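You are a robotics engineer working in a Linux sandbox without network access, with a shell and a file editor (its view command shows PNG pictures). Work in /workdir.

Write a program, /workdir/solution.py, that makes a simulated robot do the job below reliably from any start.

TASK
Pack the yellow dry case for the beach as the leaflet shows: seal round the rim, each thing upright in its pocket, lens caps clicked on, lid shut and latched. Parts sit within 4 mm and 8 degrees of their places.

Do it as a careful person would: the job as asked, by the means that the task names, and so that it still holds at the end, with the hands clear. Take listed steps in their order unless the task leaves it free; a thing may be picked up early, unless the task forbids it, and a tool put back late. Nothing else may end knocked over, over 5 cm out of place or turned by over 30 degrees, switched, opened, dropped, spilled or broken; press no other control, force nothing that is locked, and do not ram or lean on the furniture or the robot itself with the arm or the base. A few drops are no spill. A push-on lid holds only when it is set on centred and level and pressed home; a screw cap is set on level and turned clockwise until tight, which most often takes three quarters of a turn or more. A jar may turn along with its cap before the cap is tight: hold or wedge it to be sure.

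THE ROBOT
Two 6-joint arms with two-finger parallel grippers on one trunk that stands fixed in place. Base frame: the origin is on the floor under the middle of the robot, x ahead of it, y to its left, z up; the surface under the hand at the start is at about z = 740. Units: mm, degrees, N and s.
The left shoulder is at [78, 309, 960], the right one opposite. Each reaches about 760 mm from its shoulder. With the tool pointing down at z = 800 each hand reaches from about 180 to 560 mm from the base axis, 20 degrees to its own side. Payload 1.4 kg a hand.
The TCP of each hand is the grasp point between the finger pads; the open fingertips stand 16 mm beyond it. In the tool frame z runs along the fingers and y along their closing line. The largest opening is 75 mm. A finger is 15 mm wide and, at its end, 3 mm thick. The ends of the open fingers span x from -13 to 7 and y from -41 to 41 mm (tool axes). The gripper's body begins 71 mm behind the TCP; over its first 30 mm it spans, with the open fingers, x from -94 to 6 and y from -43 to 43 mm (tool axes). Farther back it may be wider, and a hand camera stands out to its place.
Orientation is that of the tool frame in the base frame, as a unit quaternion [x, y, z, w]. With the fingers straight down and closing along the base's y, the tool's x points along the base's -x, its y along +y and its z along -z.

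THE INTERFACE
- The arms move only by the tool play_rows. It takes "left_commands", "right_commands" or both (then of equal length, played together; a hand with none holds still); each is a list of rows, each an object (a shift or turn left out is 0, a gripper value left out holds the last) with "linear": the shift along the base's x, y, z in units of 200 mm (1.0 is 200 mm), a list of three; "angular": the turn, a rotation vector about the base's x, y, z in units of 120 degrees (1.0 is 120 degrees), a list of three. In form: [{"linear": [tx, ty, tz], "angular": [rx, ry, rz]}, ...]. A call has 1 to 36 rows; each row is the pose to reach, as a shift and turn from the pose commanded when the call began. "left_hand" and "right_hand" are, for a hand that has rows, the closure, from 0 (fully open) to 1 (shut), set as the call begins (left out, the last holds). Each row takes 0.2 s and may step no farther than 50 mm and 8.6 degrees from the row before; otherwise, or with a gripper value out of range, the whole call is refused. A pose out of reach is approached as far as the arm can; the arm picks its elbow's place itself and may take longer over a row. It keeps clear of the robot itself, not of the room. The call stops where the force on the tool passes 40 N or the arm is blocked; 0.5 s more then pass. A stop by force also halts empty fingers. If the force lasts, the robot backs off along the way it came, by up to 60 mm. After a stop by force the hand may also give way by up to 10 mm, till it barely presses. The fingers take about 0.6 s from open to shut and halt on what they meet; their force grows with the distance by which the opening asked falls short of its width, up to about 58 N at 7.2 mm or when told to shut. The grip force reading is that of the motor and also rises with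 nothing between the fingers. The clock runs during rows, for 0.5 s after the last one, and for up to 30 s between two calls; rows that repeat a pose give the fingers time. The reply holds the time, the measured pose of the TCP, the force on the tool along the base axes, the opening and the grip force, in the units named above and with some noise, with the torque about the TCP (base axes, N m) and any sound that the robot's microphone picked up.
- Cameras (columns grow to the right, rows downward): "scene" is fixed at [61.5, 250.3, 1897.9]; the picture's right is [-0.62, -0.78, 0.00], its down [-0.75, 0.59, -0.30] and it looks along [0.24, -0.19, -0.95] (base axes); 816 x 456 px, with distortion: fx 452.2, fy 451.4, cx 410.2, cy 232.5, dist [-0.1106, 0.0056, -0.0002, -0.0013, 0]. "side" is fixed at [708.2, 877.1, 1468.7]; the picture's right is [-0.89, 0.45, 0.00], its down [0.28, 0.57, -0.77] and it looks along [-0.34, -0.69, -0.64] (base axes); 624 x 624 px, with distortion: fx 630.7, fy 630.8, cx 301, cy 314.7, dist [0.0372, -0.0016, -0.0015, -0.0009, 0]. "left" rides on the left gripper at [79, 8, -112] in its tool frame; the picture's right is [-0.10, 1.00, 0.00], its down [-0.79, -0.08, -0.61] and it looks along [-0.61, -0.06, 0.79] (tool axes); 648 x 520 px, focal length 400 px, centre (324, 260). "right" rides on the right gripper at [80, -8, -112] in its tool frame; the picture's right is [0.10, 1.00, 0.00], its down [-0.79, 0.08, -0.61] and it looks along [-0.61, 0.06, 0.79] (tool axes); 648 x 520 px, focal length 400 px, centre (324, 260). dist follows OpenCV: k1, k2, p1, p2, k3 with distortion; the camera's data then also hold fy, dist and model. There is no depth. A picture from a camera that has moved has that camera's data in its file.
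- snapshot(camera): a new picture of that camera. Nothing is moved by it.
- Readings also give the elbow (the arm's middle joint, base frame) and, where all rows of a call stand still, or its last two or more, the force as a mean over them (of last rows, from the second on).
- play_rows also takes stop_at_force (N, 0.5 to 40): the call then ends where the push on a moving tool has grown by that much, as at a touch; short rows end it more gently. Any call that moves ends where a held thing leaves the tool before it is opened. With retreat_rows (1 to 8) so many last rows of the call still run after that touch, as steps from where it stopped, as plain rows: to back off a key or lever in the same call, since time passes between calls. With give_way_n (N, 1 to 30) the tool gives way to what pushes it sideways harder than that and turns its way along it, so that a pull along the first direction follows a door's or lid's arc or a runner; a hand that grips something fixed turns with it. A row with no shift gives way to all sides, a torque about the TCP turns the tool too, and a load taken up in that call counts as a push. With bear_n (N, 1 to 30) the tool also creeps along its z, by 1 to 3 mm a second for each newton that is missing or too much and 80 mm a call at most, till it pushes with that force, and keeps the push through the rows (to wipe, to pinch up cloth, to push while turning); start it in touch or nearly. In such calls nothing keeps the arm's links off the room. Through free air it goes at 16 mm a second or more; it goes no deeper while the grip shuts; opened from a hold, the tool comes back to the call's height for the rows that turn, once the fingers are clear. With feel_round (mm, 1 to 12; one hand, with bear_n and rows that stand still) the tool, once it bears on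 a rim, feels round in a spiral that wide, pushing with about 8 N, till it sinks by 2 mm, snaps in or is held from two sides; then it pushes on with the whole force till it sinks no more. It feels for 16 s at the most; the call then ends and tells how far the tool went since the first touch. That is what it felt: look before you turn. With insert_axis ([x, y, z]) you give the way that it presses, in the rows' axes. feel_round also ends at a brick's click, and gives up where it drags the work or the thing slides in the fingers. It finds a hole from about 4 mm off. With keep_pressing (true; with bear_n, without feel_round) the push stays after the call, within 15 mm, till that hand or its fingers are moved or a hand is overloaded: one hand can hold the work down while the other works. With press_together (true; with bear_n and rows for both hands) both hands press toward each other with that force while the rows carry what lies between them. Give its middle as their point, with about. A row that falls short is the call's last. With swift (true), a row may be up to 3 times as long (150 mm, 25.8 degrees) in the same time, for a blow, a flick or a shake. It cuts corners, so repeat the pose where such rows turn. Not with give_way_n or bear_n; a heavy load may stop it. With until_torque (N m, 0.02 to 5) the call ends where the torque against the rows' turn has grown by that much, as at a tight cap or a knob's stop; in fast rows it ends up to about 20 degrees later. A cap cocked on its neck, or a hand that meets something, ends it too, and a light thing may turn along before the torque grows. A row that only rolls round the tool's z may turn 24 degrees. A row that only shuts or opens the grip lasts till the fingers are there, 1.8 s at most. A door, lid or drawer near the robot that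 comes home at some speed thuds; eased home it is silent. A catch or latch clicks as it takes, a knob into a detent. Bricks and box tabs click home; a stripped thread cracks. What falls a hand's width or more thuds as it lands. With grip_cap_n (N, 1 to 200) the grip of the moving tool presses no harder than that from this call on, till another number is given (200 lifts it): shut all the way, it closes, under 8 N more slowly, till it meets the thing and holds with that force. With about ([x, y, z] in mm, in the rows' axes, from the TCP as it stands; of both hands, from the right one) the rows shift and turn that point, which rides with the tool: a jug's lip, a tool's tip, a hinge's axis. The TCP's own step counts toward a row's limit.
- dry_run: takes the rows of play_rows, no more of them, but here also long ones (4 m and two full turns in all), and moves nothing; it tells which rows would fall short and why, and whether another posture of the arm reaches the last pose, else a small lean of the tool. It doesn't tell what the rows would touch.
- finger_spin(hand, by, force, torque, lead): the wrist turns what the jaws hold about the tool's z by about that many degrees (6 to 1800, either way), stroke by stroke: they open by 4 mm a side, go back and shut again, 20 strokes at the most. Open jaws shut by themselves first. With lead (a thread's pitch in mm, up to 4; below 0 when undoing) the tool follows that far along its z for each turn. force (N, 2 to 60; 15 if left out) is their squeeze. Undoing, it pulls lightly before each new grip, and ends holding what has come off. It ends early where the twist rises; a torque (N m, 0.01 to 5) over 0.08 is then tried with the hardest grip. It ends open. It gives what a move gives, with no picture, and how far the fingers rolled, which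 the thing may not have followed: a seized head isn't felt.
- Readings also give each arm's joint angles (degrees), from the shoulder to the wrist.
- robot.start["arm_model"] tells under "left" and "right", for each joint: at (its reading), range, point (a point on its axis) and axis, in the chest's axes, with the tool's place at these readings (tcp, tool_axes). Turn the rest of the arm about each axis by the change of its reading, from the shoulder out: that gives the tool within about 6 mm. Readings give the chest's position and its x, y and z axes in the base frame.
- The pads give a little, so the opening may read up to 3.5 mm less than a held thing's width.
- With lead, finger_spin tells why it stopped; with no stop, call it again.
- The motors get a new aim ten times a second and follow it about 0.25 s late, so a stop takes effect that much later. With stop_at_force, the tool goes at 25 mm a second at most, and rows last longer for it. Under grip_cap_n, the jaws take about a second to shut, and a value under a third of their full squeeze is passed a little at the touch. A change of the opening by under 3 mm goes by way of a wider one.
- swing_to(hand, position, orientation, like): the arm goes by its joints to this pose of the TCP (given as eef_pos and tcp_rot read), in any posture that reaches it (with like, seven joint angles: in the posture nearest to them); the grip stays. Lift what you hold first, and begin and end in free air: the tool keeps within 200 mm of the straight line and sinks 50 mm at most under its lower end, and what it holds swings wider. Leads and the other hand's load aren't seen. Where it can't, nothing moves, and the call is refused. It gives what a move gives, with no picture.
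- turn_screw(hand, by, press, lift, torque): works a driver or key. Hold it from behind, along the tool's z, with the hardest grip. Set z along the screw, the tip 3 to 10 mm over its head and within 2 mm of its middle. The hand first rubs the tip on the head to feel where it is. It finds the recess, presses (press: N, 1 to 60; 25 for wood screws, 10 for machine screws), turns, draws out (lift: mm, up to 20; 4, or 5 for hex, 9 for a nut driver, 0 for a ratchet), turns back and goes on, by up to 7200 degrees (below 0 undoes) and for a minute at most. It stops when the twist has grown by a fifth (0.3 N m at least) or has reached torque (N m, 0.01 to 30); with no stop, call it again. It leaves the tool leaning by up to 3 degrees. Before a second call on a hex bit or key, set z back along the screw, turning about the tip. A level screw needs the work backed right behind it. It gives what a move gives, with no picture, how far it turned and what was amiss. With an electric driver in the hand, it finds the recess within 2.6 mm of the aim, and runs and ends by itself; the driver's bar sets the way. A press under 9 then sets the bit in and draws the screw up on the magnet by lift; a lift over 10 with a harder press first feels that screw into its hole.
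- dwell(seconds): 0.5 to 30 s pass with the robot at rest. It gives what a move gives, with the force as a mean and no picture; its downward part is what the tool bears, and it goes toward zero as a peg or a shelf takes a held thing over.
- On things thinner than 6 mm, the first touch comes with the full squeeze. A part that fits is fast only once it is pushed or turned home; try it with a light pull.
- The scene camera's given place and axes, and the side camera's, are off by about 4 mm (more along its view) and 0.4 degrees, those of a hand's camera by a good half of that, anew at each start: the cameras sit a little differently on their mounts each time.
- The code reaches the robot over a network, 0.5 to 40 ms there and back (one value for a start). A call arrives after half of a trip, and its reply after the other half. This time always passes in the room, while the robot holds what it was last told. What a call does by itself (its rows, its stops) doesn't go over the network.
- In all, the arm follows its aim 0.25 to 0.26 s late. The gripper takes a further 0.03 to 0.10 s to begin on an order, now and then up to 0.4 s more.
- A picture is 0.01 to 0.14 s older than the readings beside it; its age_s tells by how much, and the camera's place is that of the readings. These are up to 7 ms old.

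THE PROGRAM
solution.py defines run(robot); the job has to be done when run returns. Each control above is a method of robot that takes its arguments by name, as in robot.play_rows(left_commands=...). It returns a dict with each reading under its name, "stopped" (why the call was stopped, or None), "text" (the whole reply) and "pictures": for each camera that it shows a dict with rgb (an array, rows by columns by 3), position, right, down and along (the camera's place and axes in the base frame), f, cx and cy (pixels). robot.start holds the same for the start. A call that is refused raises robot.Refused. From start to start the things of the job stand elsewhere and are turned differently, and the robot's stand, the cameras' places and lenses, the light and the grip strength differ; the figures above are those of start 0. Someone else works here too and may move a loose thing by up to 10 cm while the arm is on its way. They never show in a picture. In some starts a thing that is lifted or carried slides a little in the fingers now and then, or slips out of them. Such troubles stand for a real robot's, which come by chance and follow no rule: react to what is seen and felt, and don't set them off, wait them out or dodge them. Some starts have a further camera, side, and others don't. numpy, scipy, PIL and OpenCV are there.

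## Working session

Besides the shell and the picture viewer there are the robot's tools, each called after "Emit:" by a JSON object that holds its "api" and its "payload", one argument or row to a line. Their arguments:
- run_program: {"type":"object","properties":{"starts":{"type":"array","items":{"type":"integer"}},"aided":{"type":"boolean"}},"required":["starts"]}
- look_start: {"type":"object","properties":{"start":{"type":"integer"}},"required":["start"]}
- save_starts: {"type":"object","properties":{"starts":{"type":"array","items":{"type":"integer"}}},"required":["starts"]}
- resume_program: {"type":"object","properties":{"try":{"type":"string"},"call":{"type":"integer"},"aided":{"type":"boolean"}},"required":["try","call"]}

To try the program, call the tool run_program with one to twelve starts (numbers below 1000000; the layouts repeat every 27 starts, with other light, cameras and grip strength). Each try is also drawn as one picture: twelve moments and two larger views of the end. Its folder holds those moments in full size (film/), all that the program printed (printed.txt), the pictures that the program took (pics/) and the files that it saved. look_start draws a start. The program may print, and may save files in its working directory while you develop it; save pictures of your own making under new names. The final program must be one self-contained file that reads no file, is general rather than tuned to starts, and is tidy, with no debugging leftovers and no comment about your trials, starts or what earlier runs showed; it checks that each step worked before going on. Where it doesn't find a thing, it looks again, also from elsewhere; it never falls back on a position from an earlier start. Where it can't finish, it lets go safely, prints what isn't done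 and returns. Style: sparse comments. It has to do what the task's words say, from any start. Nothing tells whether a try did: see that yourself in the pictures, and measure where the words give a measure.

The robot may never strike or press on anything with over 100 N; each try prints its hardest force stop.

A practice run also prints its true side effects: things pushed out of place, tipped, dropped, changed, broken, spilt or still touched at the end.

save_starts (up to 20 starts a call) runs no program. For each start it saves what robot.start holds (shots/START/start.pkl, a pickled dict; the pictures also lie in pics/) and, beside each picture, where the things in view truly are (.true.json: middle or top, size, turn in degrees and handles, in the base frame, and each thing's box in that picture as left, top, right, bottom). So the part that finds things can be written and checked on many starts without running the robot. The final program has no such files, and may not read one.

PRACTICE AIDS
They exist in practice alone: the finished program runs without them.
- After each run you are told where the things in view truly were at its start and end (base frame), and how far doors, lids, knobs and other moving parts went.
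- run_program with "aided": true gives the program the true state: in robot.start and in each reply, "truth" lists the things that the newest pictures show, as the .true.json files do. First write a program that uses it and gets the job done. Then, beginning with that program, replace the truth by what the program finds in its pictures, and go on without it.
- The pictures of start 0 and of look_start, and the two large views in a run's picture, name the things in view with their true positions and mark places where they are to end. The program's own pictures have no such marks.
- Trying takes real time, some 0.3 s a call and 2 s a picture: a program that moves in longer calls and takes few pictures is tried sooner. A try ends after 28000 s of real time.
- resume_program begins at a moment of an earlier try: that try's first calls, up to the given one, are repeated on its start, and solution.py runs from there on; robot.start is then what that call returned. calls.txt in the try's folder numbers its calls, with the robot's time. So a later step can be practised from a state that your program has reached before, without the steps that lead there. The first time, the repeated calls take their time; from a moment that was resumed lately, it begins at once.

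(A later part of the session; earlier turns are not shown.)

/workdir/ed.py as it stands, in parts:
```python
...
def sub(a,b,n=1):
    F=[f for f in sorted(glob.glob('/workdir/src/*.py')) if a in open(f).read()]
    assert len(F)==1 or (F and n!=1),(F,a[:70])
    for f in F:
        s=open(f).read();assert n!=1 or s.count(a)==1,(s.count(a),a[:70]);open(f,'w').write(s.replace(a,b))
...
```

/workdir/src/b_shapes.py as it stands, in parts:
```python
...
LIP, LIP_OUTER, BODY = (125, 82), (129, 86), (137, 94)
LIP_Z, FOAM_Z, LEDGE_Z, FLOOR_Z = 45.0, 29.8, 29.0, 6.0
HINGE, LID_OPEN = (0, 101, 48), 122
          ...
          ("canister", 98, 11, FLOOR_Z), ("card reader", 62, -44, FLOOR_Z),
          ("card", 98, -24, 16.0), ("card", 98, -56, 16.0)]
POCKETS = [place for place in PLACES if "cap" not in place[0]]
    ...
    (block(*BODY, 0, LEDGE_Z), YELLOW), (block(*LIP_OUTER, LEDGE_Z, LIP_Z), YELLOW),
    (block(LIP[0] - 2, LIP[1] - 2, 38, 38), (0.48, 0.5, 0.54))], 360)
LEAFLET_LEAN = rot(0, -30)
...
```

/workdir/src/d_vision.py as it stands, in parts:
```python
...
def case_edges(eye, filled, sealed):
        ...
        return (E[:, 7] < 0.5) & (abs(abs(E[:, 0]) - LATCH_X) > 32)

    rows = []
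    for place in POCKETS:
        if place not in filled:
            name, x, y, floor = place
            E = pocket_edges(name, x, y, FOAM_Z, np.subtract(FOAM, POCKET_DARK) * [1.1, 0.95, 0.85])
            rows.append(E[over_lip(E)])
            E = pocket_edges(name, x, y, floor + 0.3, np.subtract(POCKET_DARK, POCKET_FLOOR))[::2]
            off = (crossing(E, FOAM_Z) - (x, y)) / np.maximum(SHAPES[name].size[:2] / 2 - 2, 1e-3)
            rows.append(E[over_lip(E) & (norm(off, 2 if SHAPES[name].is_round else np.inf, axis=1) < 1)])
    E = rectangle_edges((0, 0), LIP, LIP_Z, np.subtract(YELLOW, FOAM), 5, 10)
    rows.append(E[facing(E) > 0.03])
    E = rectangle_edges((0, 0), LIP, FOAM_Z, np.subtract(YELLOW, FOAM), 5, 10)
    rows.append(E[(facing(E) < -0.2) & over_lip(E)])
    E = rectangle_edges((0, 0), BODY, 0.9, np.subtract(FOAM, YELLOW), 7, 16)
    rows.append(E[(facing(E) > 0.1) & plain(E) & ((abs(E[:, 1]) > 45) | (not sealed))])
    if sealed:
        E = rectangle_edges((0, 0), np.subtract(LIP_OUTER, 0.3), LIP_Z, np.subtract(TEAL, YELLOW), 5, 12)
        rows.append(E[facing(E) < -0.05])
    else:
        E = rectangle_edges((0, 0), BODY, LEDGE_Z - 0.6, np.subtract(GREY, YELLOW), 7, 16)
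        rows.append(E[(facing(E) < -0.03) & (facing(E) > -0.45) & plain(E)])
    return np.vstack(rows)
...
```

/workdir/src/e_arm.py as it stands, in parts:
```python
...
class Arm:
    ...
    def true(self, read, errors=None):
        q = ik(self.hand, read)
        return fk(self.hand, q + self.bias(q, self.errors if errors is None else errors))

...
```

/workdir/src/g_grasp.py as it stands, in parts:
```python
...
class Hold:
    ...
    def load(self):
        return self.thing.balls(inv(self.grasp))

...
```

```bash
cd /workdir && cat src/g_grasp.py src/h_pack.py; cat dev/rec.py dev/e4.py ed.py lib.py
```

```text
# ---------------------------------------------------------------- choosing grasps

# How far (lean, twist) the pads may be off a thing's faces; closing then draws it into line.
SQUARE = [(0, 0)]
SKEWS = (SQUARE, [(lean, twist) for lean in (0, -4, 4, -8, 8) for twist in (0, -12, 12)],
         [(lean, twist) for lean in (0, -12, 12, -16, 16, -20, 20) for twist in (0, -12, 12, -24, 24)])


def way_out(poses, distance, upward=1.0):
    """The poses drawn back along the fingers and, by that weight, upward."""
    out = np.multiply(UP, upward) - poses[..., :3, 2]
    moved = poses.copy()
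    moved[..., :3, 3] += distance * out / norm(out, axis=-1, keepdims=True)
    return moved


@lru_cache
def grasps_of(name, lean=0):
    """Tool poses in the thing's frame, its extent across and along the pads, and a cost."""
    shape, rows = SHAPES[name], []
    faces = (0, 90) if name in ("battery", "card reader") else (0, 180) if shape.turn == 360 else (0,)
    depths = (-5.5,) if "cap" in name else (10, 6) if "lens" in name else (-2, -6) if name == "card" else (8, 2, -4)
    pivot = shift(z=shape.height * (0.3 if shape.turn == 360 else 0.7))
    for face, (rank, depth), tilt in itertools.product(faces, enumerate(depths), range(-45, 76, 5)):
        length, width = shape.size[:2][::-1 if face == 90 else 1]
        low = max(16 * np.cos(tilt * RAD) + x * np.sin(tilt * RAD) for x in (7, -6))
        for along in (0, -15, -30, -45, 20) if length > 60 else (0,):
            G = tool((along, 0, shape.height - depth - 16 + low), 0, tilt)
            if abs(along) < length / 2 - 5 and Thing(name, None).balls(inv(rot(2, face) @ G))[:, 2].min() > -46:
                cost = (tilt / 32) ** 2 + 0.5 * rank ** 2 + (along / 22) ** 2 + 0.3 * (width > length)
                spread = 2 * (shape.height - pivot[2, 3]) * np.sin(abs(lean) * RAD)
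                rows.append((rot(2, face) @ pivot @ rot(0, lean) @ inv(pivot) @ G, width + spread, length, cost))
    return tuple(np.array(column) for column in zip(*rows))


def pose_costs(arm, poses, openings, solids, rise, upward=1.0, enough=7.0):
    """What it costs to work at each pose and to leave it; infinite where the arm cannot."""
    stations = [poses, way_out(poses, 20, upward), way_out(poses, HOVER, upward), shift(z=rise) @ poses]
    free = np.min([arm.slack(P) for P in stations], 0)
    room = np.where(free > 2.5, enough, -1.0)
    for P, opening in itertools.product(stations, np.unique(openings)):
        k = np.flatnonzero((room > 0.5) & (openings == opening))
        if len(k):
            room[k] = np.minimum(room[k], arm_clearance(arm.hand, ik(arm.hand, P[k]), opening, solids, None, enough))
    cost = (np.maximum(14 - free, 0) / 9) ** 2 + ((enough - room) / 5.5) ** 2
    return np.where((room > 0.5) & (openings < 80), cost, np.inf)


class Access:
    """For each grasp of a thing at T: the arm's cheapest tool pose, the opening it needs, and the cost."""

    def __init__(self, arm, name, T, solids, spare, rise, skews=SQUARE, only=None):
        count = len(grasps_of(name)[0])
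        only = np.arange(count) if only is None else only
        self.arm, self.cost = arm, np.full(count, np.inf)
        self.poses, self.openings = np.zeros((count, 4, 4)), np.zeros(count)
        turn = SHAPES[name].turn
        for (lean, twist), upward in itertools.product(skews, (1.0,) if skews is SQUARE else (1.0, 0.0)):
            if (twist and turn != 180) or not len(only):
                continue
            G, width, length, cost = (column[only] for column in grasps_of(name, lean))
            poses = T @ rot(2, np.arange(0, 360, turn or 15) + twist)[:, None] @ G
            opening = width + spare + length * np.sin(abs(twist) * RAD)
            costs = pose_costs(arm, poses.reshape(-1, 4, 4), np.tile(opening, len(poses)), solids, rise, upward)
            costs = costs.reshape(len(poses), -1) + cost / 2 + 0.6 * abs(lean) + 0.15 * abs(twist)
            k = np.flatnonzero(costs.min(0) < self.cost[only])
            self.cost[only[k]], self.openings[only[k]] = costs.min(0)[k], opening[k]
            self.poses[only[k]] = poses[costs.argmin(0)[k], k]

    def best(self, count):
        order = np.argsort(self.cost)[:count]
        return order[np.isfinite(self.cost[order])]


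class Hold:
    """One way to take a thing and set it down: the tool in its frame, before and after closing, and where it ends."""

    def __init__(self, arm, thing, reach, opening, grasp, width, goal, cost, is_last=True):
        self.arm, self.thing, self.reach, self.opening = arm, thing, reach, min(opening, 75)
        self.grasp, self.width, self.goal, self.cost, self.is_last = grasp, width, goal, cost, is_last

    @classmethod
    def between(cls, thing, take, give, is_last=True):
        k = (take.cost + give.cost).argmin()
        G, width = (column[k] for column in grasps_of(thing.name)[:2])
        return cls(take.arm, thing, inv(thing.T) @ take.poses[k], take.openings[k], G, width,
                   give.poses[k] @ inv(G), take.cost[k] + give.cost[k], is_last)

    @property
    def load(self):
        return self.thing.balls(inv(self.grasp))

    @property
    def pose(self):
        return self.arm.pose @ inv(self.grasp)


def free_spots(world, thing, count):
    """Roomy places on the table between the two arms."""
    x, y = np.mgrid[max(world.front_x, 235):520:15, -330:400:15].reshape(2, -1)
    balls = np.stack([np.c_[x, y, TABLE_Z + z + 0 * x, 0 * x] for z in (8, 45, 100)], 1)
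    room = clearance(balls, world.fixtures([thing])[1:], 150.0) - norm(thing.shape.size[:2]) / 2
    spots = []
    for k in np.argsort(np.hypot(x - 300, y) / 70 - np.minimum(room, 45) / 12):
        if room[k] > 3 and len(spots) < count and all(np.hypot(x[k] - a, y[k] - b) > 55 for a, b in spots):
            spots.append((x[k], y[k]))
    return spots


def plan_relay(world, thing, goal, takes, gives):
    """Ways to stand the thing on the table, or a card in its slot, so that a better grasp can follow."""
    name, holds = thing.name, []
    solids = world.fixtures([thing])
    if name == "card":
        stops, rise = [goal, goal @ rot(2, 180)], 20
    else:
        stops, rise = [flat(*spot, yaw) for spot in free_spots(world, thing, 6) for yaw in range(0, thing.shape.turn or 1, 30)], 8
    for T in stops:
        def there(end):
            return Access(end.arm, name, T, solids, 14, rise, only=end.best(25))

        onward = min((there(give).cost + give.cost).min() for give in gives)
        for take in takes if np.isfinite(onward) else ():
            holds.append(Hold.between(thing, take, there(take), False))
            holds[-1].cost += onward + 3
    return holds


def plan_hold(world, thing, goal, rise, relay_cost=0.0):
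    """The best next hold that brings the thing toward its goal, or None."""
    solids = world.fixtures([thing])
    gives = [Access(arm, thing.name, goal, solids, 4, rise) for arm in world.arms]
    if not any(len(give.best(1)) for give in gives):
        gives = [Access(arm, thing.name, goal, solids, 4, rise, [(-3, 0), (3, 0)]) for arm in world.arms]
    for skews in SKEWS:
        takes = [Access(arm, thing.name, thing.T, solids, 12, world.sunk(thing) + 6, skews) for arm in world.arms]
        holds = [Hold.between(thing, take, give) for take, give in zip(takes, gives)]
        if min(hold.cost for hold in holds) > 6 + relay_cost and any(len(take.best(1)) for take in takes):
            holds += plan_relay(world, thing, goal, takes, gives)
        hold = min(holds, key=lambda h: h.cost + relay_cost * (not h.is_last))
        if np.isfinite(hold.cost):
            return hold
    return None


# ---------------------------------------------------------------- taking and setting down

def view_tool(view):
    return view.T @ inv(view.mount)


def take(world, hold):
    """Looks at the thing from above its grasp, grips it and lifts it clear. False if it stands elsewhere now."""
    arm, thing = hold.arm, hold.thing
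    world.park(world.other(arm))
    planned = thing.T
    wide = min(hold.opening + 25, 75)
    hover = arm.retreat(planned @ hold.reach, world.solids(arm), hold.opening)
    if arm_clearance(arm.hand, ik(arm.hand, hover), wide, world.solids(arm))[0] < 8:
        wide = hold.opening
    arm.travel(hover, world.solids(arm), wide)
    view = arm.look()
    fit = world.spot(view, thing, 0, arm)
    if not fit:
        world.seek(world.find("stand") if world.sunk(thing) else thing)
        return False
    world.put(thing, fit.T)
    world.check_others(view, arm, thing)
    if thing.shape.is_round:
        thing.T = thing.T @ rot(2, yaw_of(inv(thing.T) @ planned))
    grip = thing.T @ hold.reach
    others = world.solids(arm, [thing])
    if norm(gap(planned, thing.T)) > 12 or arm_clearance(arm.hand, ik(arm.hand, grip), hold.opening, others)[0] < -2.5:
        return False
    arm.move(nudged(grip, gap(planned @ hold.reach, hover) * 0.75), 8, hold.opening)
    stopped = arm.move(grip, 7)
    arm.settle(grip, 0.8, 2)
    NOTE("at grip", miss=gap(arm.pose, grip))
    if stopped or norm(gap(arm.pose, grip)[:3]) > 5:
        raise Setback("the fingers met something at the %s" % thing.name)
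    held = inv(arm.pose) @ thing.T
    arm.grip(0, 5)
    slid = gap(inv(hold.reach), held) * (1, 0, 1, 0, 1, 0)
    hold.grasp = inv(nudged(inv(hold.grasp), slid))
    NOTE("gripped", width=arm.opening, slid=slid, force=arm.state[arm.hand + "_grip_force"])
    check_grip(hold)
    lifted = shift(z=world.sunk(thing) + 6) @ grip
    arm.move(lifted, 4, hold=0)
    arm.move(arm.retreat(lifted, others, hold.width, hold.load), 10)
    check_grip(hold)
    return True


def check_grip(hold):
    if not max(hold.width - 5, 0.15) < hold.arm.opening < hold.width + 5:
        raise Setback("the %s is not in the fingers" % hold.thing.name)


def fit_held(world, hold, view, ground, seen_with=(), guess=None):
    """Where the thing sits in the fingers, as a pose in the tool's frame."""
    shape, frame = hold.thing.shape, view_tool(view)
    screens = world.case_solids(lid=False)
    sources = [shape_source(v, shape, screens, frame, ground) for v in (view, *seen_with)]
    guess = inv(hold.grasp) if guess is None else guess
    fits = [Fit(sources, guess, spread, np.eye(4)) for spread in ((0.8, 0.5, 0.8, 0.6, 1.5, 0.6), (4, 0.7, 4, 1, 9, 1))]
    fit = max(fits, key=lambda f: f.quality - 0.08 * (f is fits[1]))
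    NOTE("held", name=hold.thing.name, q=[round(f.quality, 2) for f in fits], d=fit.step @ fit.basis, fit=fit)
    if fit.quality > 0.35:
        hold.grasp = inv(fit.T)
    return fit


def look_in_case(world, hold):
    """One picture that shows both the held thing and the case."""
    arm, thing = hold.arm, hold.thing
    view = arm.look()
    fit = world.fit_case(arm, view, Thing(thing.name, hold.pose).solids(), [thing])
    NOTE("case", fit=fit, d=fit and fit.step @ fit.basis)
    if not fit:
        raise Setback("the case is not to be seen")
    seen = inv(view.T) @ fit.T
    world.correct(arm, view, fit)
    fit_held(world, hold, view, FOAM)
    return view.T @ seen


def aligned(hold, goal):
    """The tool pose that puts the thing at the goal; a round one keeps the turn it has."""
    if hold.thing.shape.is_round:
        goal = goal @ rot(2, yaw_of(inv(goal) @ hold.pose))
    return goal @ hold.grasp


def let_go(world, hold, spare=4.0):
    arm, thing = hold.arm, hold.thing
    thing.T = hold.pose
    arm.creep(gap(arm.command, arm.read) * 0.7, 5, hold=0)
    arm.grip(max(hold.width, arm.opening) + spare, 4)
    arm.move(arm.retreat(arm.pose, world.solids(arm), arm.asked + 3), 7)


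def set_down(world, hold):
    arm, thing = hold.arm, hold.thing
    solids = world.solids(arm, [thing])
    low = shift(z=8) @ hold.goal @ hold.grasp
    arm.travel(arm.retreat(low, solids, hold.width, hold.load, 35), solids, load=hold.load, pace=30)
    fit_held(world, hold, arm.look(), GREY)
    check_grip(hold)
    arm.move(aligned(hold, shift(z=5) @ hold.goal), 8)
    arm.settle(aligned(hold, shift(z=5) @ hold.goal), 0.8, 2)
    arm.creep((0, 0, -9), 2)
    let_go(world, hold, 14)
    thing.T = flat(*thing.T[:2, 3], yaw_of(thing.T))


def insert(world, hold):
    """Lines the thing up over its pocket, or a cap over its lens, and lowers it home."""
    arm, thing = hold.arm, hold.thing
    solids = world.solids(arm, [thing])
    place = inv(world.case) @ hold.goal
    depth = CAP_DEPTH if "cap" in thing.name else FOAM_Z - place[2, 3]

    def merit(rise):
        T = shift(z=depth + rise) @ hold.goal @ hold.grasp
        room = arm_clearance(arm.hand, ik(arm.hand, T), hold.width, solids, hold.load)[0]
        return min(room, 16) + 10 * min(arm.slack(T), 3)

    rise = max(range(4, 70, 4), key=merit)
    arm.travel(shift(z=depth + rise) @ hold.goal @ hold.grasp, solids, load=hold.load, pace=30)
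    check_grip(hold)
    goal = look_in_case(world, hold) @ place
    arm.settle(aligned(hold, shift(z=depth + rise) @ goal), 2, 1)
    for attempt in range(4):
        arm.settle(aligned(hold, shift(z=depth + 4) @ goal), 1, 2)
        goal = look_in_case(world, hold) @ place
        arm.settle(aligned(hold, shift(z=depth + 3) @ goal), 0.3)
        NOTE("over", off=log6(inv(goal) @ hold.pose), lead=gap(arm.read, arm.command))
        arm.creep((0, 0, -10), 2)
        off = log6(inv(goal) @ hold.pose)
        NOTE("down", off=off, sunk=round(depth - off[2], 1), lead=gap(arm.read, arm.command))
        check_grip(hold)
        if off[2] < depth - 3.5:
            break
    else:
        raise Setback("the %s does not go in" % thing.name)
    arm.move(aligned(hold, shift(z=-2) @ goal), 4)
    NOTE("home", off=log6(inv(goal) @ hold.pose), lead=gap(arm.read, arm.command))
    let_go(world, hold)


def inspect(world, arm, thing, place):
    """How far the thing stands off its place in the case."""
    view = arm.look()
    case = world.fit_case(arm, view, Thing(thing.name, world.case @ place).solids(), [thing])
    if not case:
        return None
    source = shape_source(view, thing.shape, world.case_solids(lid=False), ground=FOAM)
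    fit = Fit([source], case.T @ place, (0.7, 0.7, 4, 2, 2, 0 if thing.shape.is_round else 2))
    NOTE("inspect", name=thing.name, off=fit.step @ fit.basis, fit=fit)
    return fit


def pack(world, place):
    name = place[0]
    for attempt in range(6):
        goal = world.case @ shift(*place[1:])
        rise = 12 if "cap" in name else FOAM_Z + 5 - place[3]
        holds = [plan_hold(world, thing, goal, rise, 3 * attempt) for thing in world.loose if thing.name == name]
        hold = min(filter(None, holds), key=lambda h: h.cost)
        NOTE("plan", name=name, hand=hold.arm.hand, cost=round(hold.cost, 1), last=hold.is_last, tilt=round(180 - lean_of(hold.grasp)))
        if not take(world, hold):
            continue
        if not hold.is_last and name != "card":
            set_down(world, hold)
            continue
        local = inv(world.case) @ hold.goal
        insert(world, hold)
        inspect(world, hold.arm, hold.thing, local)
        if hold.is_last:
            world.loose.remove(hold.thing)
            world.filled.append(place)
            return


import pickle as _pk, time as _tm, traceback as _tb, sys as _sys, copy as _cp
np.set_printoptions(precision=1,suppress=True,linewidth=250)
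_NM={'wide lens':'wide lens','macro lens':'macro lens','large lens cap':'large cap','small lens cap':'small cap','orange power bank':'power bank','spare phone':'phone','spare battery':'battery','silica gel canister':'canister','pocket card reader':'card reader','camera card':'card','case seal':'seal','dry case':'case','slotted block':'stand'}
def _tT(t): return flat(*t['centre'][:2],t['yaw'],t['foot_top_z'][0])
class Rec:
    """records calls"""
    def __init__(s,robot):
        s._r=robot; s.start=robot.start; s.Refused=robot.Refused; s.log=[]; s.n=0; s.out=open('o.txt','w')
    def __getattr__(s,name):
        def f(**k):
            s.n+=1
            try: r=getattr(s._r,name)(**k)
            except s.Refused as e: s.log.append(dict(n=s.n,call=name,args=k,refused=str(e))); print(s.n,'REFUSED',e,file=s.out); raise
            s.log.append(dict(n=s.n,call=name,args=k,reply={a:(b if a!='pictures' else {c:{x:y for x,y in p.items() if x!='rgb'} for c,p in b.items()}) for a,b in r.items()}))
            ex=[x for x in r['text'].split('\n') if not x.startswith(('left_','right_','chest','t:','taken')) and 'joints allow' not in x]
            if ex and name!='snapshot': print(s.n,'TEXT',' | '.join(ex)[:260],file=s.out,flush=True)
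            return r
        return f
def NOTE(tag,fit=None,world=None,**k):
    e=dict(n=REC.n,tag=tag,**k);s=' '.join(f'{a}={str(b).replace("np.float64","")}' for a,b in k.items())
    if fit:
        s+=f' q={fit.quality:.2f}/{fit.count}';e['T']=fit.sources[0][1]@fit.T;e['eye']=fit.sources[0][0].T
        e['marks']=[(x.uv.astype(np.float32),*np.float32(x.measure(3))) for x in fit.sights(fit.step)]
    if world:
        w=_cp.copy(world);w.robot=w.scene=w.state=None
        e['world']=_cp.deepcopy(dict(vars(w),arms=[{a:b for a,b in vars(x).items() if a not in('robot','state')} for x in w.arms],loose=[(t.name,t.T) for t in w.loose]))
    REC.log.append(e);print(REC.n,tag,' '.join(s.split()).replace('[ ','['),file=REC.out,flush=True)
def restore(robot,d):
    w=World(robot)
    for k,v in d.items():
        if k not in('robot','scene','state','arms','loose'): setattr(w,k,v)
    for a,x in zip(w.arms,d['arms']): vars(a).update(x)
    w.loose=[Thing(*t) for t in d['loose']]
    return w
_run=globals().get('run')
def run(robot):
    global REC
    REC=Rec(robot); t=_tm.process_time()
    try: globals().get('main',_run)(REC)
    except Exception: _tb.print_exc(limit=-4,file=_sys.stdout);_tb.print_exc(limit=-4,file=REC.out)
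    finally: print(REC.n,'cpu',round(_tm.process_time()-t),file=REC.out,flush=True);_pk.dump(dict(start=robot.start,log=REC.log),open('log.pkl','wb'))
def main(robot):
    w=World(robot);w.survey();NOTE('ck',world=w)
    for p in PLACES:
        if 'cap' not in p[0]: pack(w,p);NOTE('ck',world=w)
    for a in w.arms: w.park(a)
    robot.snapshot(camera='scene');NOTE('ck',world=w)
import glob
def sub(a,b,n=1):
    F=[f for f in sorted(glob.glob('/workdir/src/*.py')) if a in open(f).read()]
    assert len(F)==1 or (F and n!=1),(F,a[:70])
    for f in F:
        s=open(f).read();assert n!=1 or s.count(a)==1,(s.count(a),a[:70]);open(f,'w').write(s.replace(a,b))
def redef(name,new):
    """replaces a whole def/class, named by its first line's start"""
    F=[f for f in sorted(glob.glob('/workdir/src/*.py')) if '\n'+name in open(f).read()];assert len(F)==1,(F,name)
    L=open(F[0]).read().split('\n');I=[k for k,l in enumerate(L) if l.startswith(name)];assert len(I)==1,name
    i=I[0];ind=len(name)-len(name.lstrip());j=i+1
    while j<len(L) and (not L[j].strip() or len(L[j])-len(L[j].lstrip())>ind): j+=1
    while not L[j-1].strip(): j-=1
    if not new: i-=1 if ind else 2
    open(F[0],'w').write('\n'.join(L[:i]+(new.strip('\n').split('\n') if new else [])+L[j:]))
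import glob,pickle,time,sys,json
_src=''.join(open(f).read() for f in sorted(glob.glob('/workdir/src/*.py')))
open('/tmp/_all.py','w').write(_src)
exec(compile(_src,'/tmp/_all.py','exec'))
from mont import *
from lsd import truth
np.set_printoptions(precision=2,suppress=True,linewidth=170)
NM={'wide lens':'wide lens','macro lens':'macro lens','large lens cap':'large cap','small lens cap':'small cap','orange power bank':'power bank','spare phone':'phone','spare battery':'battery','silica gel canister':'canister','pocket card reader':'card reader','camera card':'card','case seal':'seal','dry case':'case','slotted block':'stand'}
def tT(t): return flat(*t['centre'][:2],t['yaw'],t['foot_top_z'][0])
def shot(s): return pickle.load(open(f'/workdir/shots/{s}/start.pkl','rb'))
def drawfit(f,k=0,size=330,pad=14):
    v=f.sources[k][0];ss=[s for s in f.sights(f.step) if s.view is v]
    if not ss: return cv2.resize(gam(v.picture['rgb']),(size,size))
    s=ss[0];o,w=s.measure(3);lo,hi=s.uv.min(0)-pad,s.uv.max(0)+pad;z=size/(hi-lo).max();c=(lo+hi)/2
    A=np.array([[-z,0,size/2+z*c[0]],[0,-z,size/2+z*c[1]]]);im=cv2.warpAffine(gam(v.picture['rgb'],.65),A,(size,size),flags=cv2.INTER_CUBIC)
    for u,e,ww in zip(s.uv@A[:,:2].T+A[:,2],o,w): cv2.circle(im,tuple((u*8).round().astype(int)),6,(0,255,0) if abs(e)<.8 and ww>.3 else (255,0,0),-1,cv2.LINE_AA,3)
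    return im
def loadrun(name):
    d=sorted(glob.glob(f'/workdir/runs/{name}*'))[-1];D=pickle.load(open(d+'/log.pkl','rb'));D['dir']=d;D['calls']={e['n']:e for e in D['log'] if 'call' in e}
    return D
def getpic(D,n):
    if 'files' not in D:
        F=sorted((f for f in glob.glob(D['dir']+'/pics/*.png') if not f.split('/')[-1].startswith('000_')),key=lambda f:int(f.split('/')[-1].split('_')[0]))
        N=[k for k,e in D['calls'].items() if e.get('reply',{}).get('pictures')];D['files']=dict(zip(N[::-1],F[::-1]))
    c,p=list(D['calls'][n]['reply']['pictures'].items())[0]
    return dict(p,rgb=cv2.imread(D['files'][n])[:,:,::-1].copy())
class Replay:
    """feeds recorded replies back in order"""
    class Refused(Exception): pass
    class End(BaseException): pass
    def __init__(s,D,upto=10**9): s.D=D;s.start=D['start'];s.n=0;s.upto=upto;s.log=[]
    def note(s,*a,**k): pass
    def __getattr__(s,name):
        def f(**k):
            s.n+=1;e=s.D['calls'].get(s.n)
            if e is None or s.n>s.upto or e['call']!=name: raise s.End(s.n,name)
            r=dict(e['reply'])
            if r.get('pictures'): r['pictures']={list(r['pictures'])[0]:getpic(s.D,s.n)}
            return r
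        return f
def state_at(D,n):
    while n>0 and 'left_eef_pos' not in D['calls'][n].get('reply',{}): n-=1
    return D['calls'][n]['reply'] if n else D['start']
def snaps(D): return [(n,e['args']['camera']) for n,e in D['calls'].items() if e['call']=='snapshot']
def NOTE(*a,**k): pass
```

```bash
cd /workdir && cat lsd.py mont.py pm.py mkw.py casedim.py | head -120; python3 -c "
import json
d=json.load(open('shots/0/pics/000_scene.true.json'))
for t in (d if isinstance(d,list) else d.get('things',d)): print(json.dumps(t)[:700])
"; ls runs
```

```text
import json,glob,sys,pickle
def truth(s):
    T={}
    for f in glob.glob(f'shots/{s}/pics/*.true.json'):
        for t in json.load(open(f))['things']:
            T[(t['name'],tuple(t['centre']))]=t
    return sorted(T.values(),key=lambda t:t['name'])
if __name__=='__main__':
    sizes=set()
    for s in range(27):
        st=pickle.load(open(f'shots/{s}/start.pkl','rb'))
        T=truth(s)
        ab=lambda n:''.join(w[:2] for w in n.split())
        print(s,list(st['pictures'])[3:],' '.join(f"{ab(t['name'])}({t['centre'][0]:.0f},{t['centre'][1]:.0f},{t.get('yaw',0):.0f})" for t in T if 'latch' not in t['name']))
        for t in T: sizes.add((t['name'],tuple(t.get('size',[])),tuple(t.get('foot_top_z',[]))))
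    for z in sorted(sizes): print(z)
import cv2,numpy as np
def mont(ims,cols,out='pics/m.png',scale=1,labels=None):
    ims=[np.ascontiguousarray(i) for i in ims]
    if scale!=1: ims=[cv2.resize(i,None,fx=scale,fy=scale,interpolation=cv2.INTER_AREA if scale<1 else cv2.INTER_CUBIC) for i in ims]
    h=max(i.shape[0] for i in ims); w=max(i.shape[1] for i in ims)
    M=np.zeros((h*((len(ims)+cols-1)//cols),w*cols,3),np.uint8)
    for k,i in enumerate(ims):
        y,x=k//cols*h,k%cols*w; M[y:y+i.shape[0],x:x+i.shape[1]]=i
        cv2.putText(M,str(labels[k] if labels is not None else k),(x+4,y+18),0,.6,(0,255,0),2)
    cv2.imwrite(out,M[:,:,::-1])
def gam(i,g=.6): return (255*(i/255.)**g).astype(np.uint8)
from lib import *
d=sorted(glob.glob(f'runs/{sys.argv[1]}*'))[-1]
F=[f for f in sorted(glob.glob(d+'/pics/*.png')) if '/000_' not in f][-int(sys.argv[2]):]
mont([gam(cv2.imread(f)[:,:,::-1]) [::-1,::-1] if 'side' not in f else cv2.resize(gam(cv2.imread(f)[100:420,50:450,::-1]),(648,520)) for f in F],3,scale=.75)
from lib import *
import os
def world(s):
    class R: start=shot(s)
    w=World(R)
    for a in w.arms:
        P=park_pose(a.hand);w.state[a.hand+'_eef_pos']=P[:3,3];w.state[a.hand+'_tcp_rot']=Rotation.from_matrix(P[:3,:3]).as_quat()
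    for t in truth(s):
        n=NM.get(t['name'])
        if n=='case': w.case=tT(t)
        elif n and n!='stand': w.loose.append(Thing(n,tT(t)))
        if n=='phone': w.loose.append(Thing('stand',tT(t)@shift(0,-25,-6)))
    LF=[(553,-248,-94),(744,-379,-93),(690,-308,-94),(680,-187,-99),(702,-153,-97),(741,-301,-93),(670,-210,-97),(693,-332,-91),(656,-192,-90),(749,-232,-96),(693,-425,-90),(629,-383,-87),(760,-204,-96),(658,-393,-83),(598,-305,-99),(630,-367,-87),(758,-228,-96),(633,-179,-92),(650,-283,-95),(584,-219,-86),(580,-320,-86),(682,-322,-93),(650,-205,-86),(718,-164,-97),(681,-236,-104),(693,-276,-80),(742,-364,-92)]
    w.front_x=min(t.T[0,3] for t in w.loose);w.leaflet=flat(*LF[s]);w.wall_y=min(-520,min(t.T[1,3] for t in w.loose)-235)
    return w
import lib
from lib import *
from scipy.optimize import least_squares
def collect():
    S=[]
    L=pickle.load(open('runs/005_start0/log.pkl','rb'))
    class R: start=L['start']
    w=World(R);w.case=flat(398,46,-91.3);E0={'left':[.9,.42,1.18,-1.03,-.96,-1.17,0,0,0],'right':[-.78,.59,.68,.08,.05,4.71,0,0,0]}
    for a in w.arms:
        h=a.hand;a.errors=np.array(E0[h]);w.fit_mount(a,a.view_of(L['start']['pictures'][h]));O=[]
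        for e in L['log']:
            if e.get('tag')=='case' and e['cam']==h:
                v=a.view_of(e['pic']);f=w.fit_case(a,v,doubt=2)
                if f and f.quality>.75: O.append((v,f))
        S.append((a,O,w.case))
    for name in('008_start3','009_start13','009_start14'):
        w=World(Replay(loadrun(name)));w.find_furniture();D=w.robot.D;first=min(e['n'] for e in D['log'] if e.get('tag')=='view')
        for a in w.arms:
            w.fit_mount(a,a.view_of(D['start']['pictures'][a.hand]));O=[]
            for n,c in snaps(D):
                if c==a.hand and n<first:
                    w.state.update(state_at(D,n));v=a.view_of(getpic(D,n));f=w.fit_case(a,v,doubt=5);O.append((View(v.picture,v.T,v.mount,75),f));O[-1][0].read=v.read;T=v.T;w.correct(a,v,f);v.T=T
            S.append((a,O,w.case))
    return S
S=collect()
for a,O,C in S:
    sd=np.array([.8,.8,1,2,2,3,.03,.08,.4,10,10,2,1,1,1,.05]);m=np.zeros(16);m[7:9]=.14,.2
    def res(x):
        p=x*sd+m;out=[]
        for v,f in O:
            Z=inv(v.T)@f.T@shift(z=30);Z[:3,3]*=1+p[-1]
            out.append(log6(inv(nudged(C,np.r_[p[9:11],30,0,0,p[11]]))@a.true(v.read,p[:9])@shift(*p[12:15])@a.mount@Z))
        return np.r_[(np.array(out)/[.8,.8,.8,.15,.15,.15]).ravel(),x]
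    r=least_squares(res,np.zeros(16));print(a.hand,len(O),'scale %.4f +- %.4f'%(1+r.x[-1]*.05,.05*inv(r.jac.T@r.jac)[-1,-1]**.5),r.x[12:15])
# per edge family: outward offset and height offset
G={}
for a,O,C in S:
    for _,f in O:
        v,fr,ed=f.sources[0];E=ed(v,f.T);s=Sight(v,E,f.T,f.T,np.eye(6)[:3]);o,wt=s.measure(4)
        for e,r,oo,ww in zip(E,s.rate,o,wt):
            big=abs(e[0])>LIP[0]-.5 or abs(e[1])>LIP[1]-.5
            k=('rim',round(e[2],1),'xy'[abs(e[7])>.5 and 1 or 0],round(e[:3]@e[6:9],1)) if big else (min(POCKETS,key=lambda p:(abs(e[:2]-p[1:3])-SHAPES[p[0]].size[:2]/2).max())[:3],round(e[2],1))
            G.setdefault(k,[]).append((r[0],r[1],r[2],r[0]*e[6],r[1]*e[7],oo,ww))
for k in sorted(G,key=str):
    A=np.array(G[k]);x=np.zeros(5)
    for i in range(8):
        W=A[:,6]/(1+((A[:,5]-A[:,:5]@x)/(2 if i<4 else 1))**2)**2;x=np.linalg.solve(A[:,:5].T@(A[:,:5]*W[:,None])+np.eye(5),A[:,:5].T@(W*A[:,5]))
    print(str(k).replace('np.float64',''),len(A),round(W.mean(),2),'dxyz',x[:3],'grow',x[3:])
{"name": "dry case", "centre": [398.0, 46.0, 766.0], "size": [274.0, 211.0, 53.0], "yaw": -91.0, "tilt": 0, "foot_top_z": [740.0, 792.0], "box": [334, 167, 455, 278]}
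{"name": "wide lens", "centre": [245.0, 548.0, 767.0], "size": [55.0, 55.0, 54.0], "yaw": 92.0, "tilt": 0, "foot_top_z": [740.0, 794.0], "box": [254, 378, 283, 402]}
{"name": "macro lens", "centre": [226.0, 334.0, 771.0], "size": [47.0, 47.0, 62.0], "yaw": 72.0, "tilt": 0, "foot_top_z": [740.0, 802.0], "box": [333, 330, 355, 346]}
{"name": "spare phone", "centre": [454.0, -234.0, 779.0], "size": [132.0, 9.0, 66.0], "yaw": -86.0, "tilt": 0, "foot_top_z": [746.0, 812.0], "box": [443, 141, 465, 164]}
{"name": "camera card", "centre": [402.0, -197.0, 762.0], "size": [24.0, 2.0, 32.0], "yaw": -86.0, "tilt": 0, "foot_top_z": [746.0, 778.0]}
{"name": "camera card", "centre": [408.0, -277.0, 762.0], "size": [24.0, 2.0, 32.0], "yaw": -86.0, "tilt": 0, "foot_top_z": [746.0, 778.0]}
{"name": "orange power bank", "centre": [305.0, -352.0, 769.0], "size": [94.0, 21.0, 58.0], "yaw": -176.0, "tilt": 0, "foot_top_z": [740.0, 798.0], "box": [517, 152, 539, 178]}
{"name": "spare battery", "centre": [236.0, -144.0, 766.0], "size": [18.0, 36.0, 52.0], "yaw": -131.0, "tilt": 0, "foot_top_z": [740.0, 792.0], "box": [484, 214, 494, 233]}
{"name": "spare battery", "centre": [314.0, -295.0, 766.0], "size": [18.0, 36.0, 52.0], "yaw": -33.0, "tilt": 0, "foot_top_z": [740.0, 792.0], "box": [503, 163, 519, 178]}
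{"name": "spare battery", "centre": [235.0, -210.0, 766.0], "size": [18.0, 36.0, 52.0], "yaw": -91.0, "tilt": 0, "foot_top_z": [740.0, 792.0], "box": [499, 200, 516, 220]}
{"name": "pocket card reader", "centre": [337.0, -180.0, 763.0], "size": [13.0, 26.0, 46.0], "yaw": -18.0, "tilt": 0, "foot_top_z": [740.0, 786.0], "box": [468, 182, 480, 195]}
{"name": "silica gel canister", "centre": [253.0, -292.0, 763.0], "size": [24.0, 24.0, 47.0], "yaw": 80.0, "tilt": 0, "foot_top_z": [740.0, 787.0], "box": [518, 180, 531, 195]}
{"name": "case seal", "centre": [451.0, 449.0, 746.0], "size": [314.0, 186.0, 12.0], "yaw": -96.0, "tilt": 0, "foot_top_z": [740.0, 752.0], "box": [209, 244, 320, 330]}
{"name": "large lens cap", "centre": [207.0, 452.0, 746.0], "size": [55.0, 55.0, 13.0], "yaw": -17.0, "tilt": 0, "foot_top_z": [740.0, 753.0]}
{"name": "small lens cap", "centre": [212.0, 246.0, 746.0], "size": [47.0, 47.0, 13.0], "yaw": 169.0, "tilt": 0, "foot_top_z": [740.0, 753.0], "box": [368, 315, 387, 334]}
{"name": "right dry case latch", "centre": [271.0, -19.0, 769.0], "handles": [[253.0, -19.0, 777.0]], "moves": "turns", "axis": [-0.02, -1.0, 0.0], "pivot": [296.0, -20.0, 762.0], "now": 65.0, "shut_open": [0.0, 65.0], "box": [434, 231, 455, 251]}
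003_start0
004_start0
005_start0
006_start0
007_start0
008_start0
008_start3
009_start13
009_start14
010_start0
```

View /workdir/start0/pics/000_side.png

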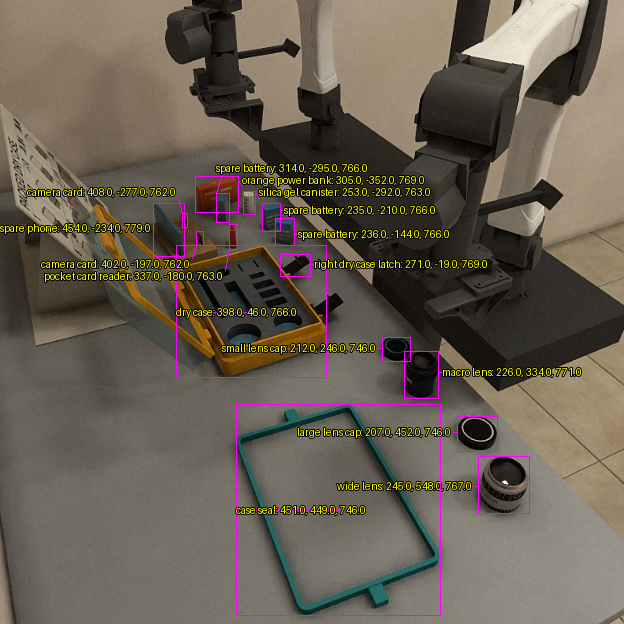

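```bash
cd /workdir && cat fs.py dims.py; python3 - <<'E'
from ed import *
sub("LIP_Z, FOAM_Z, LEDGE_Z, FLOOR_Z = 45.0, 29.8, 29.0, 6.0","LIP_Z, FOAM_Z, LEDGE_Z, FLOOR_Z = 51.2, 36.0, 35.2, 12.0")
sub('("card", 98, -24, 16.0), ("card", 98, -56, 16.0)','("card", 98, -24, 22.0), ("card", 98, -56, 22.0)')
sub("BODY, 0.9, np","BODY, 7.1, np")
sub("floor + 0.3, np","floor + 0.5, np")
sub("LIP[1] - 2, 38, 38)","LIP[1] - 2, 44, 44)")
E
cat runs/010_start0/o.txt | grep -v spot | cut -c1-220 | tail -60
```

```text
from lib import *
def views(name):
    D=loadrun(name);W=[e for e in D['log'] if e.get('tag')=='world'][0]
    for e in D['log']:
        if e.get('tag')=='view': yield e['name'],View(getpic(D,e['n']),shift(z=2.4)@e['T'],e['mount'],75),e['pose']
def fitone(n,v,T):
    sh=SHAPES[n];z=T[2,3]
    g=WOOD if z>742 else GREY
    S=[Solid(T,(-90,-22,-10),(90,22,10))] if z>742 else []
    f=search(v,sh,T[:2,3],25,yaw_of(T)+np.arange(-4,5,2),1.2 if n not in('seal','stand') else 2.5,z=z,ground=g,solids=S)
    return (f[0][0] if f else 0),Fit([shape_source(v,sh,S,ground=g)],f[0][1] if f else T,(1.5,1.5,1.5,.3,.3,0 if sh.is_round else 2))
if __name__=='__main__':
    ims=[];lab=[]
    for name in sys.argv[1:]:
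      seen=set()
      for n,v,T in views(name):
        if n in seen: continue
        seen.add(n);s,f=fitone(n,v,T);ims.append(drawfit(f,size=390));lab.append(f'{s:.2f} {f.quality:.2f} {f.T[2,3]-T[2,3]:.1f}')
    mont(ims,4,labels=lab)
from fs import *
from scipy.spatial import cKDTree
SIL=(1.0,.92,.87);DK=(.33,.31,.3);BK=(.3,.29,.28)
M={'wide lens':([26.5,43,46,24.5,22,53,7,24,40],lambda r,z1,z2,r2,rn,h,b0,b1,b2:[(rings((r-.5,0),(r,1),(r,b0)),DK),(rings((r,b0),(r,b1)),SIL),(rings((r,b1),(r,b2)),DK),(rings((r,b2),(r,z1),(r2,z2)),SIL),(rings((rn,z2),(rn,h)),SIL),(rings((rn,h)),BLACK)]),
'macro lens':([22.5,51,54,20.5,18,61],lambda r,z1,z2,r2,rn,h:[(rings((r-.5,0),(r,1),(r,z1),(r2,z2)),BK),(rings((rn,z2),(rn,h)),BK)]),
'large cap':([27,11,12.5,20,22.3],lambda r,z,h,a,b:[(rings((r,0),(r,z),(r-1.4,h)),BLACK),(rings((b,h)),WHITE,UP),(rings((a,h)),BLACK,UP)]),
'small cap':([23,11,12.5,16,18.3],lambda r,z,h,a,b:[(rings((r,0),(r,z),(r-1.4,h)),BLACK),(rings((b,h)),BLUE,UP),(rings((a,h)),BLACK,UP)]),
'power bank':([46,10,57,3],lambda a,b,h,r:[(block(a,b,0,h,r),(1.25,.47,.2))]),
'phone':([65,4.2,65,2.5],lambda a,b,h,r:[(block(a,b,0,h,r),(.4,.6,.66))]),
'battery':([8.5,17.3,51,1.2],lambda a,b,h,r:[(block(a,b,0,h,r),(.55,.56,.58)),(block(a,b,h-2*r,h,r),BLUE)]),
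'canister':([11.5,45.5,.7],lambda r,h,c:[(rings((r-c,0),(r,c),(r,h-c),(r-c,h)),(1.2,1.16,1.08)),(rings((r-c/2,h-c/2)),WHITE)]),
'card reader':([6,12.5,45,2.2],lambda a,b,h,r:[(block(a,b,0,h,r),(1.1,.3,.28))]),
'card':([11.7,1.1,31.5,10,29.5],lambda a,b,h,c,d:[(block(a,b,0,h,.5),(.3,.38,.66)),(block(c,0,9,d,at=(0,-b)),(1.2,1.17,1.1),FRONT)]),
'seal':([132,89,2.6,12,156,8],lambda a,b,t,h,e,w:[(block(u,v,0,h,1.0,at),TEAL) for s in(-1,1) for u,v,at in((t,b-1,(s*a,0)),(a-1,t,(0,s*b)),((e-a)/2,w,(s*(e+a)/2,0)))])}
V={}
for name in('008_start0','008_start3','009_start13','009_start14'):
    for n,v,T in views(name): V.setdefault(n,[]).append((v,T))
ims=[]
for n in (sys.argv[1:] or M):
    p0,mk=M[n];p0=np.array(p0,float);p=p0.copy();base=SHAPES[n];sh=lambda p:Shape(base.size,mk(*p),base.turn)
    for it in range(4):
        SHAPES[n]=sh(p);F=[fitone(n,v,T) for v,T in V[n]];sc=[f[0] for f in F];F=[f[1] for f in F];A=np.eye(len(p));b=(p0-p)*1.;SP=[sh(p+.15*e) for e in np.eye(len(p))]
        for f in F:
            if f.quality<.45: continue
            s=f.sights(f.step)[0];v=s.view;o,w=s.measure(3);W=w/(1+(o/(1.5 if it<2 else .8))**2)**2;Jp=[]
            for S in SP:
                E=outline(v,S,f.T,spacing=1);u=Sight(v,E,f.T,f.T,np.eye(6)[:1]);k=cKDTree(np.c_[u.uv,u.normal*8,u.change*8]).query(np.c_[s.uv,s.normal*8,s.change*8])[1]
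                Jp.append((((u.uv[k]-s.uv)*u.normal[k]).sum(1)/.15).clip(-4,4))
            Jp=np.array(Jp).T;J=s.rate;P=np.diag([.01,.01,4,1,1,.1]);I=inv(J.T@(J*W[:,None])+P);B=Jp.T@(J*W[:,None])
            A+=Jp.T@(Jp*W[:,None])-B@I@B.T;b+=Jp.T@(W*o)-B@I@(J.T@(W*o)-P@f.step)
        p=p+np.linalg.solve(A,b)
    print(n,p,'sd',np.diag(inv(A))**.5,'\n  q',np.array([f.quality for f in F]),'dz',np.array([f.step[2]*1.5 for f in F]).round(1),'sc',np.min(sc).round(2))
    ims.append(drawfit(F[-2],size=310))
    G={}
    for f,(v,T) in zip(F,V[n]):
        if f.quality>.6: G.setdefault(tuple(T[:3,3]),[]).append((v.eye,apply(f.T,(0,0,base.height/2))))
    for k,g in G.items():
        if len(g)>2:
            N=[np.eye(3)-np.outer(b-a,b-a)/((b-a)@(b-a)) for a,b in g];X=np.linalg.solve(sum(N),sum(m@a for m,(a,b) in zip(N,g)))
            print('TRI',n,'dz',round(X[2]-k[2]-base.height/2,1),'scale',np.array([norm(X-a)/norm(b-a) for a,b in g]).round(3).tolist(),'cond',round(np.linalg.eigvalsh(sum(N))[0],2))
mont(ims,4)
143 ck 
143 plan name=macro lens hand=left cost=0.0 last=True tilt=0
147 at grip miss=[-0.5 0.1 -0.1 0.1 0.1 -0. ]
148 gripped width=46.0 slid=[0.3 0. 0.1 -0. -0. 0. ] force=57.6
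152 case d=[-0.6 -0. 0.4 -0.2 -0.2 0.1] q=0.93/190
152 held name=macro lens q=[(0.48), (0.49)] d=[0.4 -0.1 0.5 -0.1 -1. 0. ] q=0.48/96
156 case d=[1.4 -1.2 1.2 -0.1 -0.3 -0.2] q=0.94/152
156 held name=macro lens q=[(0.6), (0.59)] d=[0.2 0.1 -0.3 -0.4 0.4 0. ] q=0.60/98
160 over off=[-0.7 -0.2 26.5 -0. -0.1 0.2] lead=[-0.1 0.4 0.9 0.2 -0.1 -0.2]
161 down off=[-0.5 0.7 18.1 0.1 -0.1 0.3] sunk=5.7 lead=[-0.8 0.6 -0.7 0.2 0.1 -0.4]
162 home off=[-0.3 0.2 0.8 -0. -0.1 0.3] lead=[-0.2 -0.4 -2.8 0.1 -0. -0. ]
166 inspect name=macro lens off=[0.1 -0.1 1.2 -0.1 0.8 0. ] q=0.66/57
166 ck 
166 plan name=power bank hand=right cost=0.0 last=True tilt=5
172 at grip miss=[0.1 -0.2 0.7 -0. -0.2 -0.1]
173 gripped width=20.5 slid=[-0.3 -0. -0.6 0. -0.2 0. ] force=58.5
177 case d=[0.8 0.6 0.7 -0.1 0.1 0.1] q=0.94/315
177 held name=power bank q=[(0.93), (0.94)] d=[-0.4 0. -0.8 0.2 1. -0.3] q=0.93/105
180 case d=[0.5 0.1 0.4 -0. 0.1 0. ] q=0.93/303
180 held name=power bank q=[(0.92), (0.92)] d=[0. 0. -0.3 0.1 0. -0.1] q=0.92/104
184 over off=[0.5 -0.6 27.5 -0.1 -0.1 0.2] lead=[0.2 0.2 0.4 -0.1 0.1 -0.2]
185 down off=[0.6 -0.1 18.8 0. 0.1 0.2] sunk=5.0 lead=[0.6 -0. -0.9 0.1 -0. -0.2]
186 home off=[-0.3 0.1 1. -0.2 0.2 0.2] lead=[0.3 0.1 -3. 0.3 0.2 -0.2]
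190 inspect name=power bank off=[-1. -0.1 2.8 0.5 -0.4 0.1] q=0.92/98
190 ck 
190 plan name=phone hand=right cost=0.1 last=True tilt=10
196 at grip miss=[0.3 0.3 0.5 -0. 0.2 0.2]
197 gripped width=8.6 slid=[-0.3 -0. -0.5 -0. 0. -0. ] force=58.4
201 case d=[0.5 0.3 0.5 0.1 0.1 0.1] q=0.85/242
201 held name=phone q=[(0.88), (0.89)] d=[0.1 -0.9 -0.1 2.4 0.2 -0.3] q=0.88/109
205 case d=[0.4 0.1 -0.2 0. 0.2 0.1] q=0.94/215
205 held name=phone q=[(0.73), (0.74)] d=[0.1 -0.1 -0.3 1.5 0.1 -0.3] q=0.73/110
209 over off=[-0.1 0.5 27.9 0.1 -0.2 0.1] lead=[-0.7 1.2 -5.5 0.6 0.8 -0.1]
210 down off=[0.7 0.4 25.9 0.2 -0.1 0.1] sunk=-2.1 lead=[-0.4 2.2 -13.5 0.4 1. -0. ]
212 case d=[1. -0.6 -2.1 -0. 0. 0.1] q=0.95/211
212 held name=phone q=[(0.7), (0.72)] d=[0.3 -0. -0.1 0.5 -0.3 0. ] q=0.70/111
213 over off=[-1.4 0.7 27.8 -0.2 0.4 0. ] lead=[-1.5 1.7 -12.7 0.1 1.1 -0.2]
214 down off=[-0.7 -1.3 24.9 -0.4 0.3 -0. ] sunk=-1.1 lead=[0.4 2.4 -19.7 0.2 0.8 -0.1]
216 case d=[-0.2 -2. -2.9 -0. -0.1 0.3] q=0.93/209
216 held name=phone q=[(0.73), (0.74)] d=[0.2 0. -0. 0. 0.2 -0.1] q=0.73/110
217 over off=[0.4 0.5 26.8 -0.1 0. -0.2] lead=[-0.6 1.3 -18.3 -0.2 0.4 -0. ]
218 down off=[2.5 -1.8 20.3 -0.2 -0.3 -0.2] sunk=3.5 lead=[1.6 3.2 -21.8 0.1 0.3 -0. ]
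220 case d=[1. -3.5 -4. -0. -0.3 0.3] q=0.91/209
220 held name=phone q=[(0.73), (0.74)] d=[0.1 0. -0. -0.1 0.1 -0.2] q=0.73/110
221 over off=[-0.2 1.4 27.1 0.3 0. -0.1] lead=[0.7 3.4 -20.1 0.2 0.7 0.3]
222 down off=[1.2 -0.5 21.2 0.1 -0.3 -0.1] sunk=2.6 lead=[2.5 4.4 -24.2 0.5 0.6 0.4]
Traceback (most recent call last):
  File "solution.py", line 1674, in run
    try: globals().get('main',_run)(REC)
         ~~~~~~~~~~~~~~~~~~~~~~~~~~^^^^^
  File "solution.py", line 1680, in main
    if 'cap' not in p[0]: pack(w,p);NOTE('ck',world=w)
                          ~~~~^^^^^
  File "solution.py", line 1628, in pack
    insert(world, hold)
    ~~~~~~^^^^^^^^^^^^^
  File "solution.py", line 1596, in insert
    raise Setback("the %s does not go in" % thing.name)
<run_path>.Setback: the phone does not go in
222 cpu 34
```

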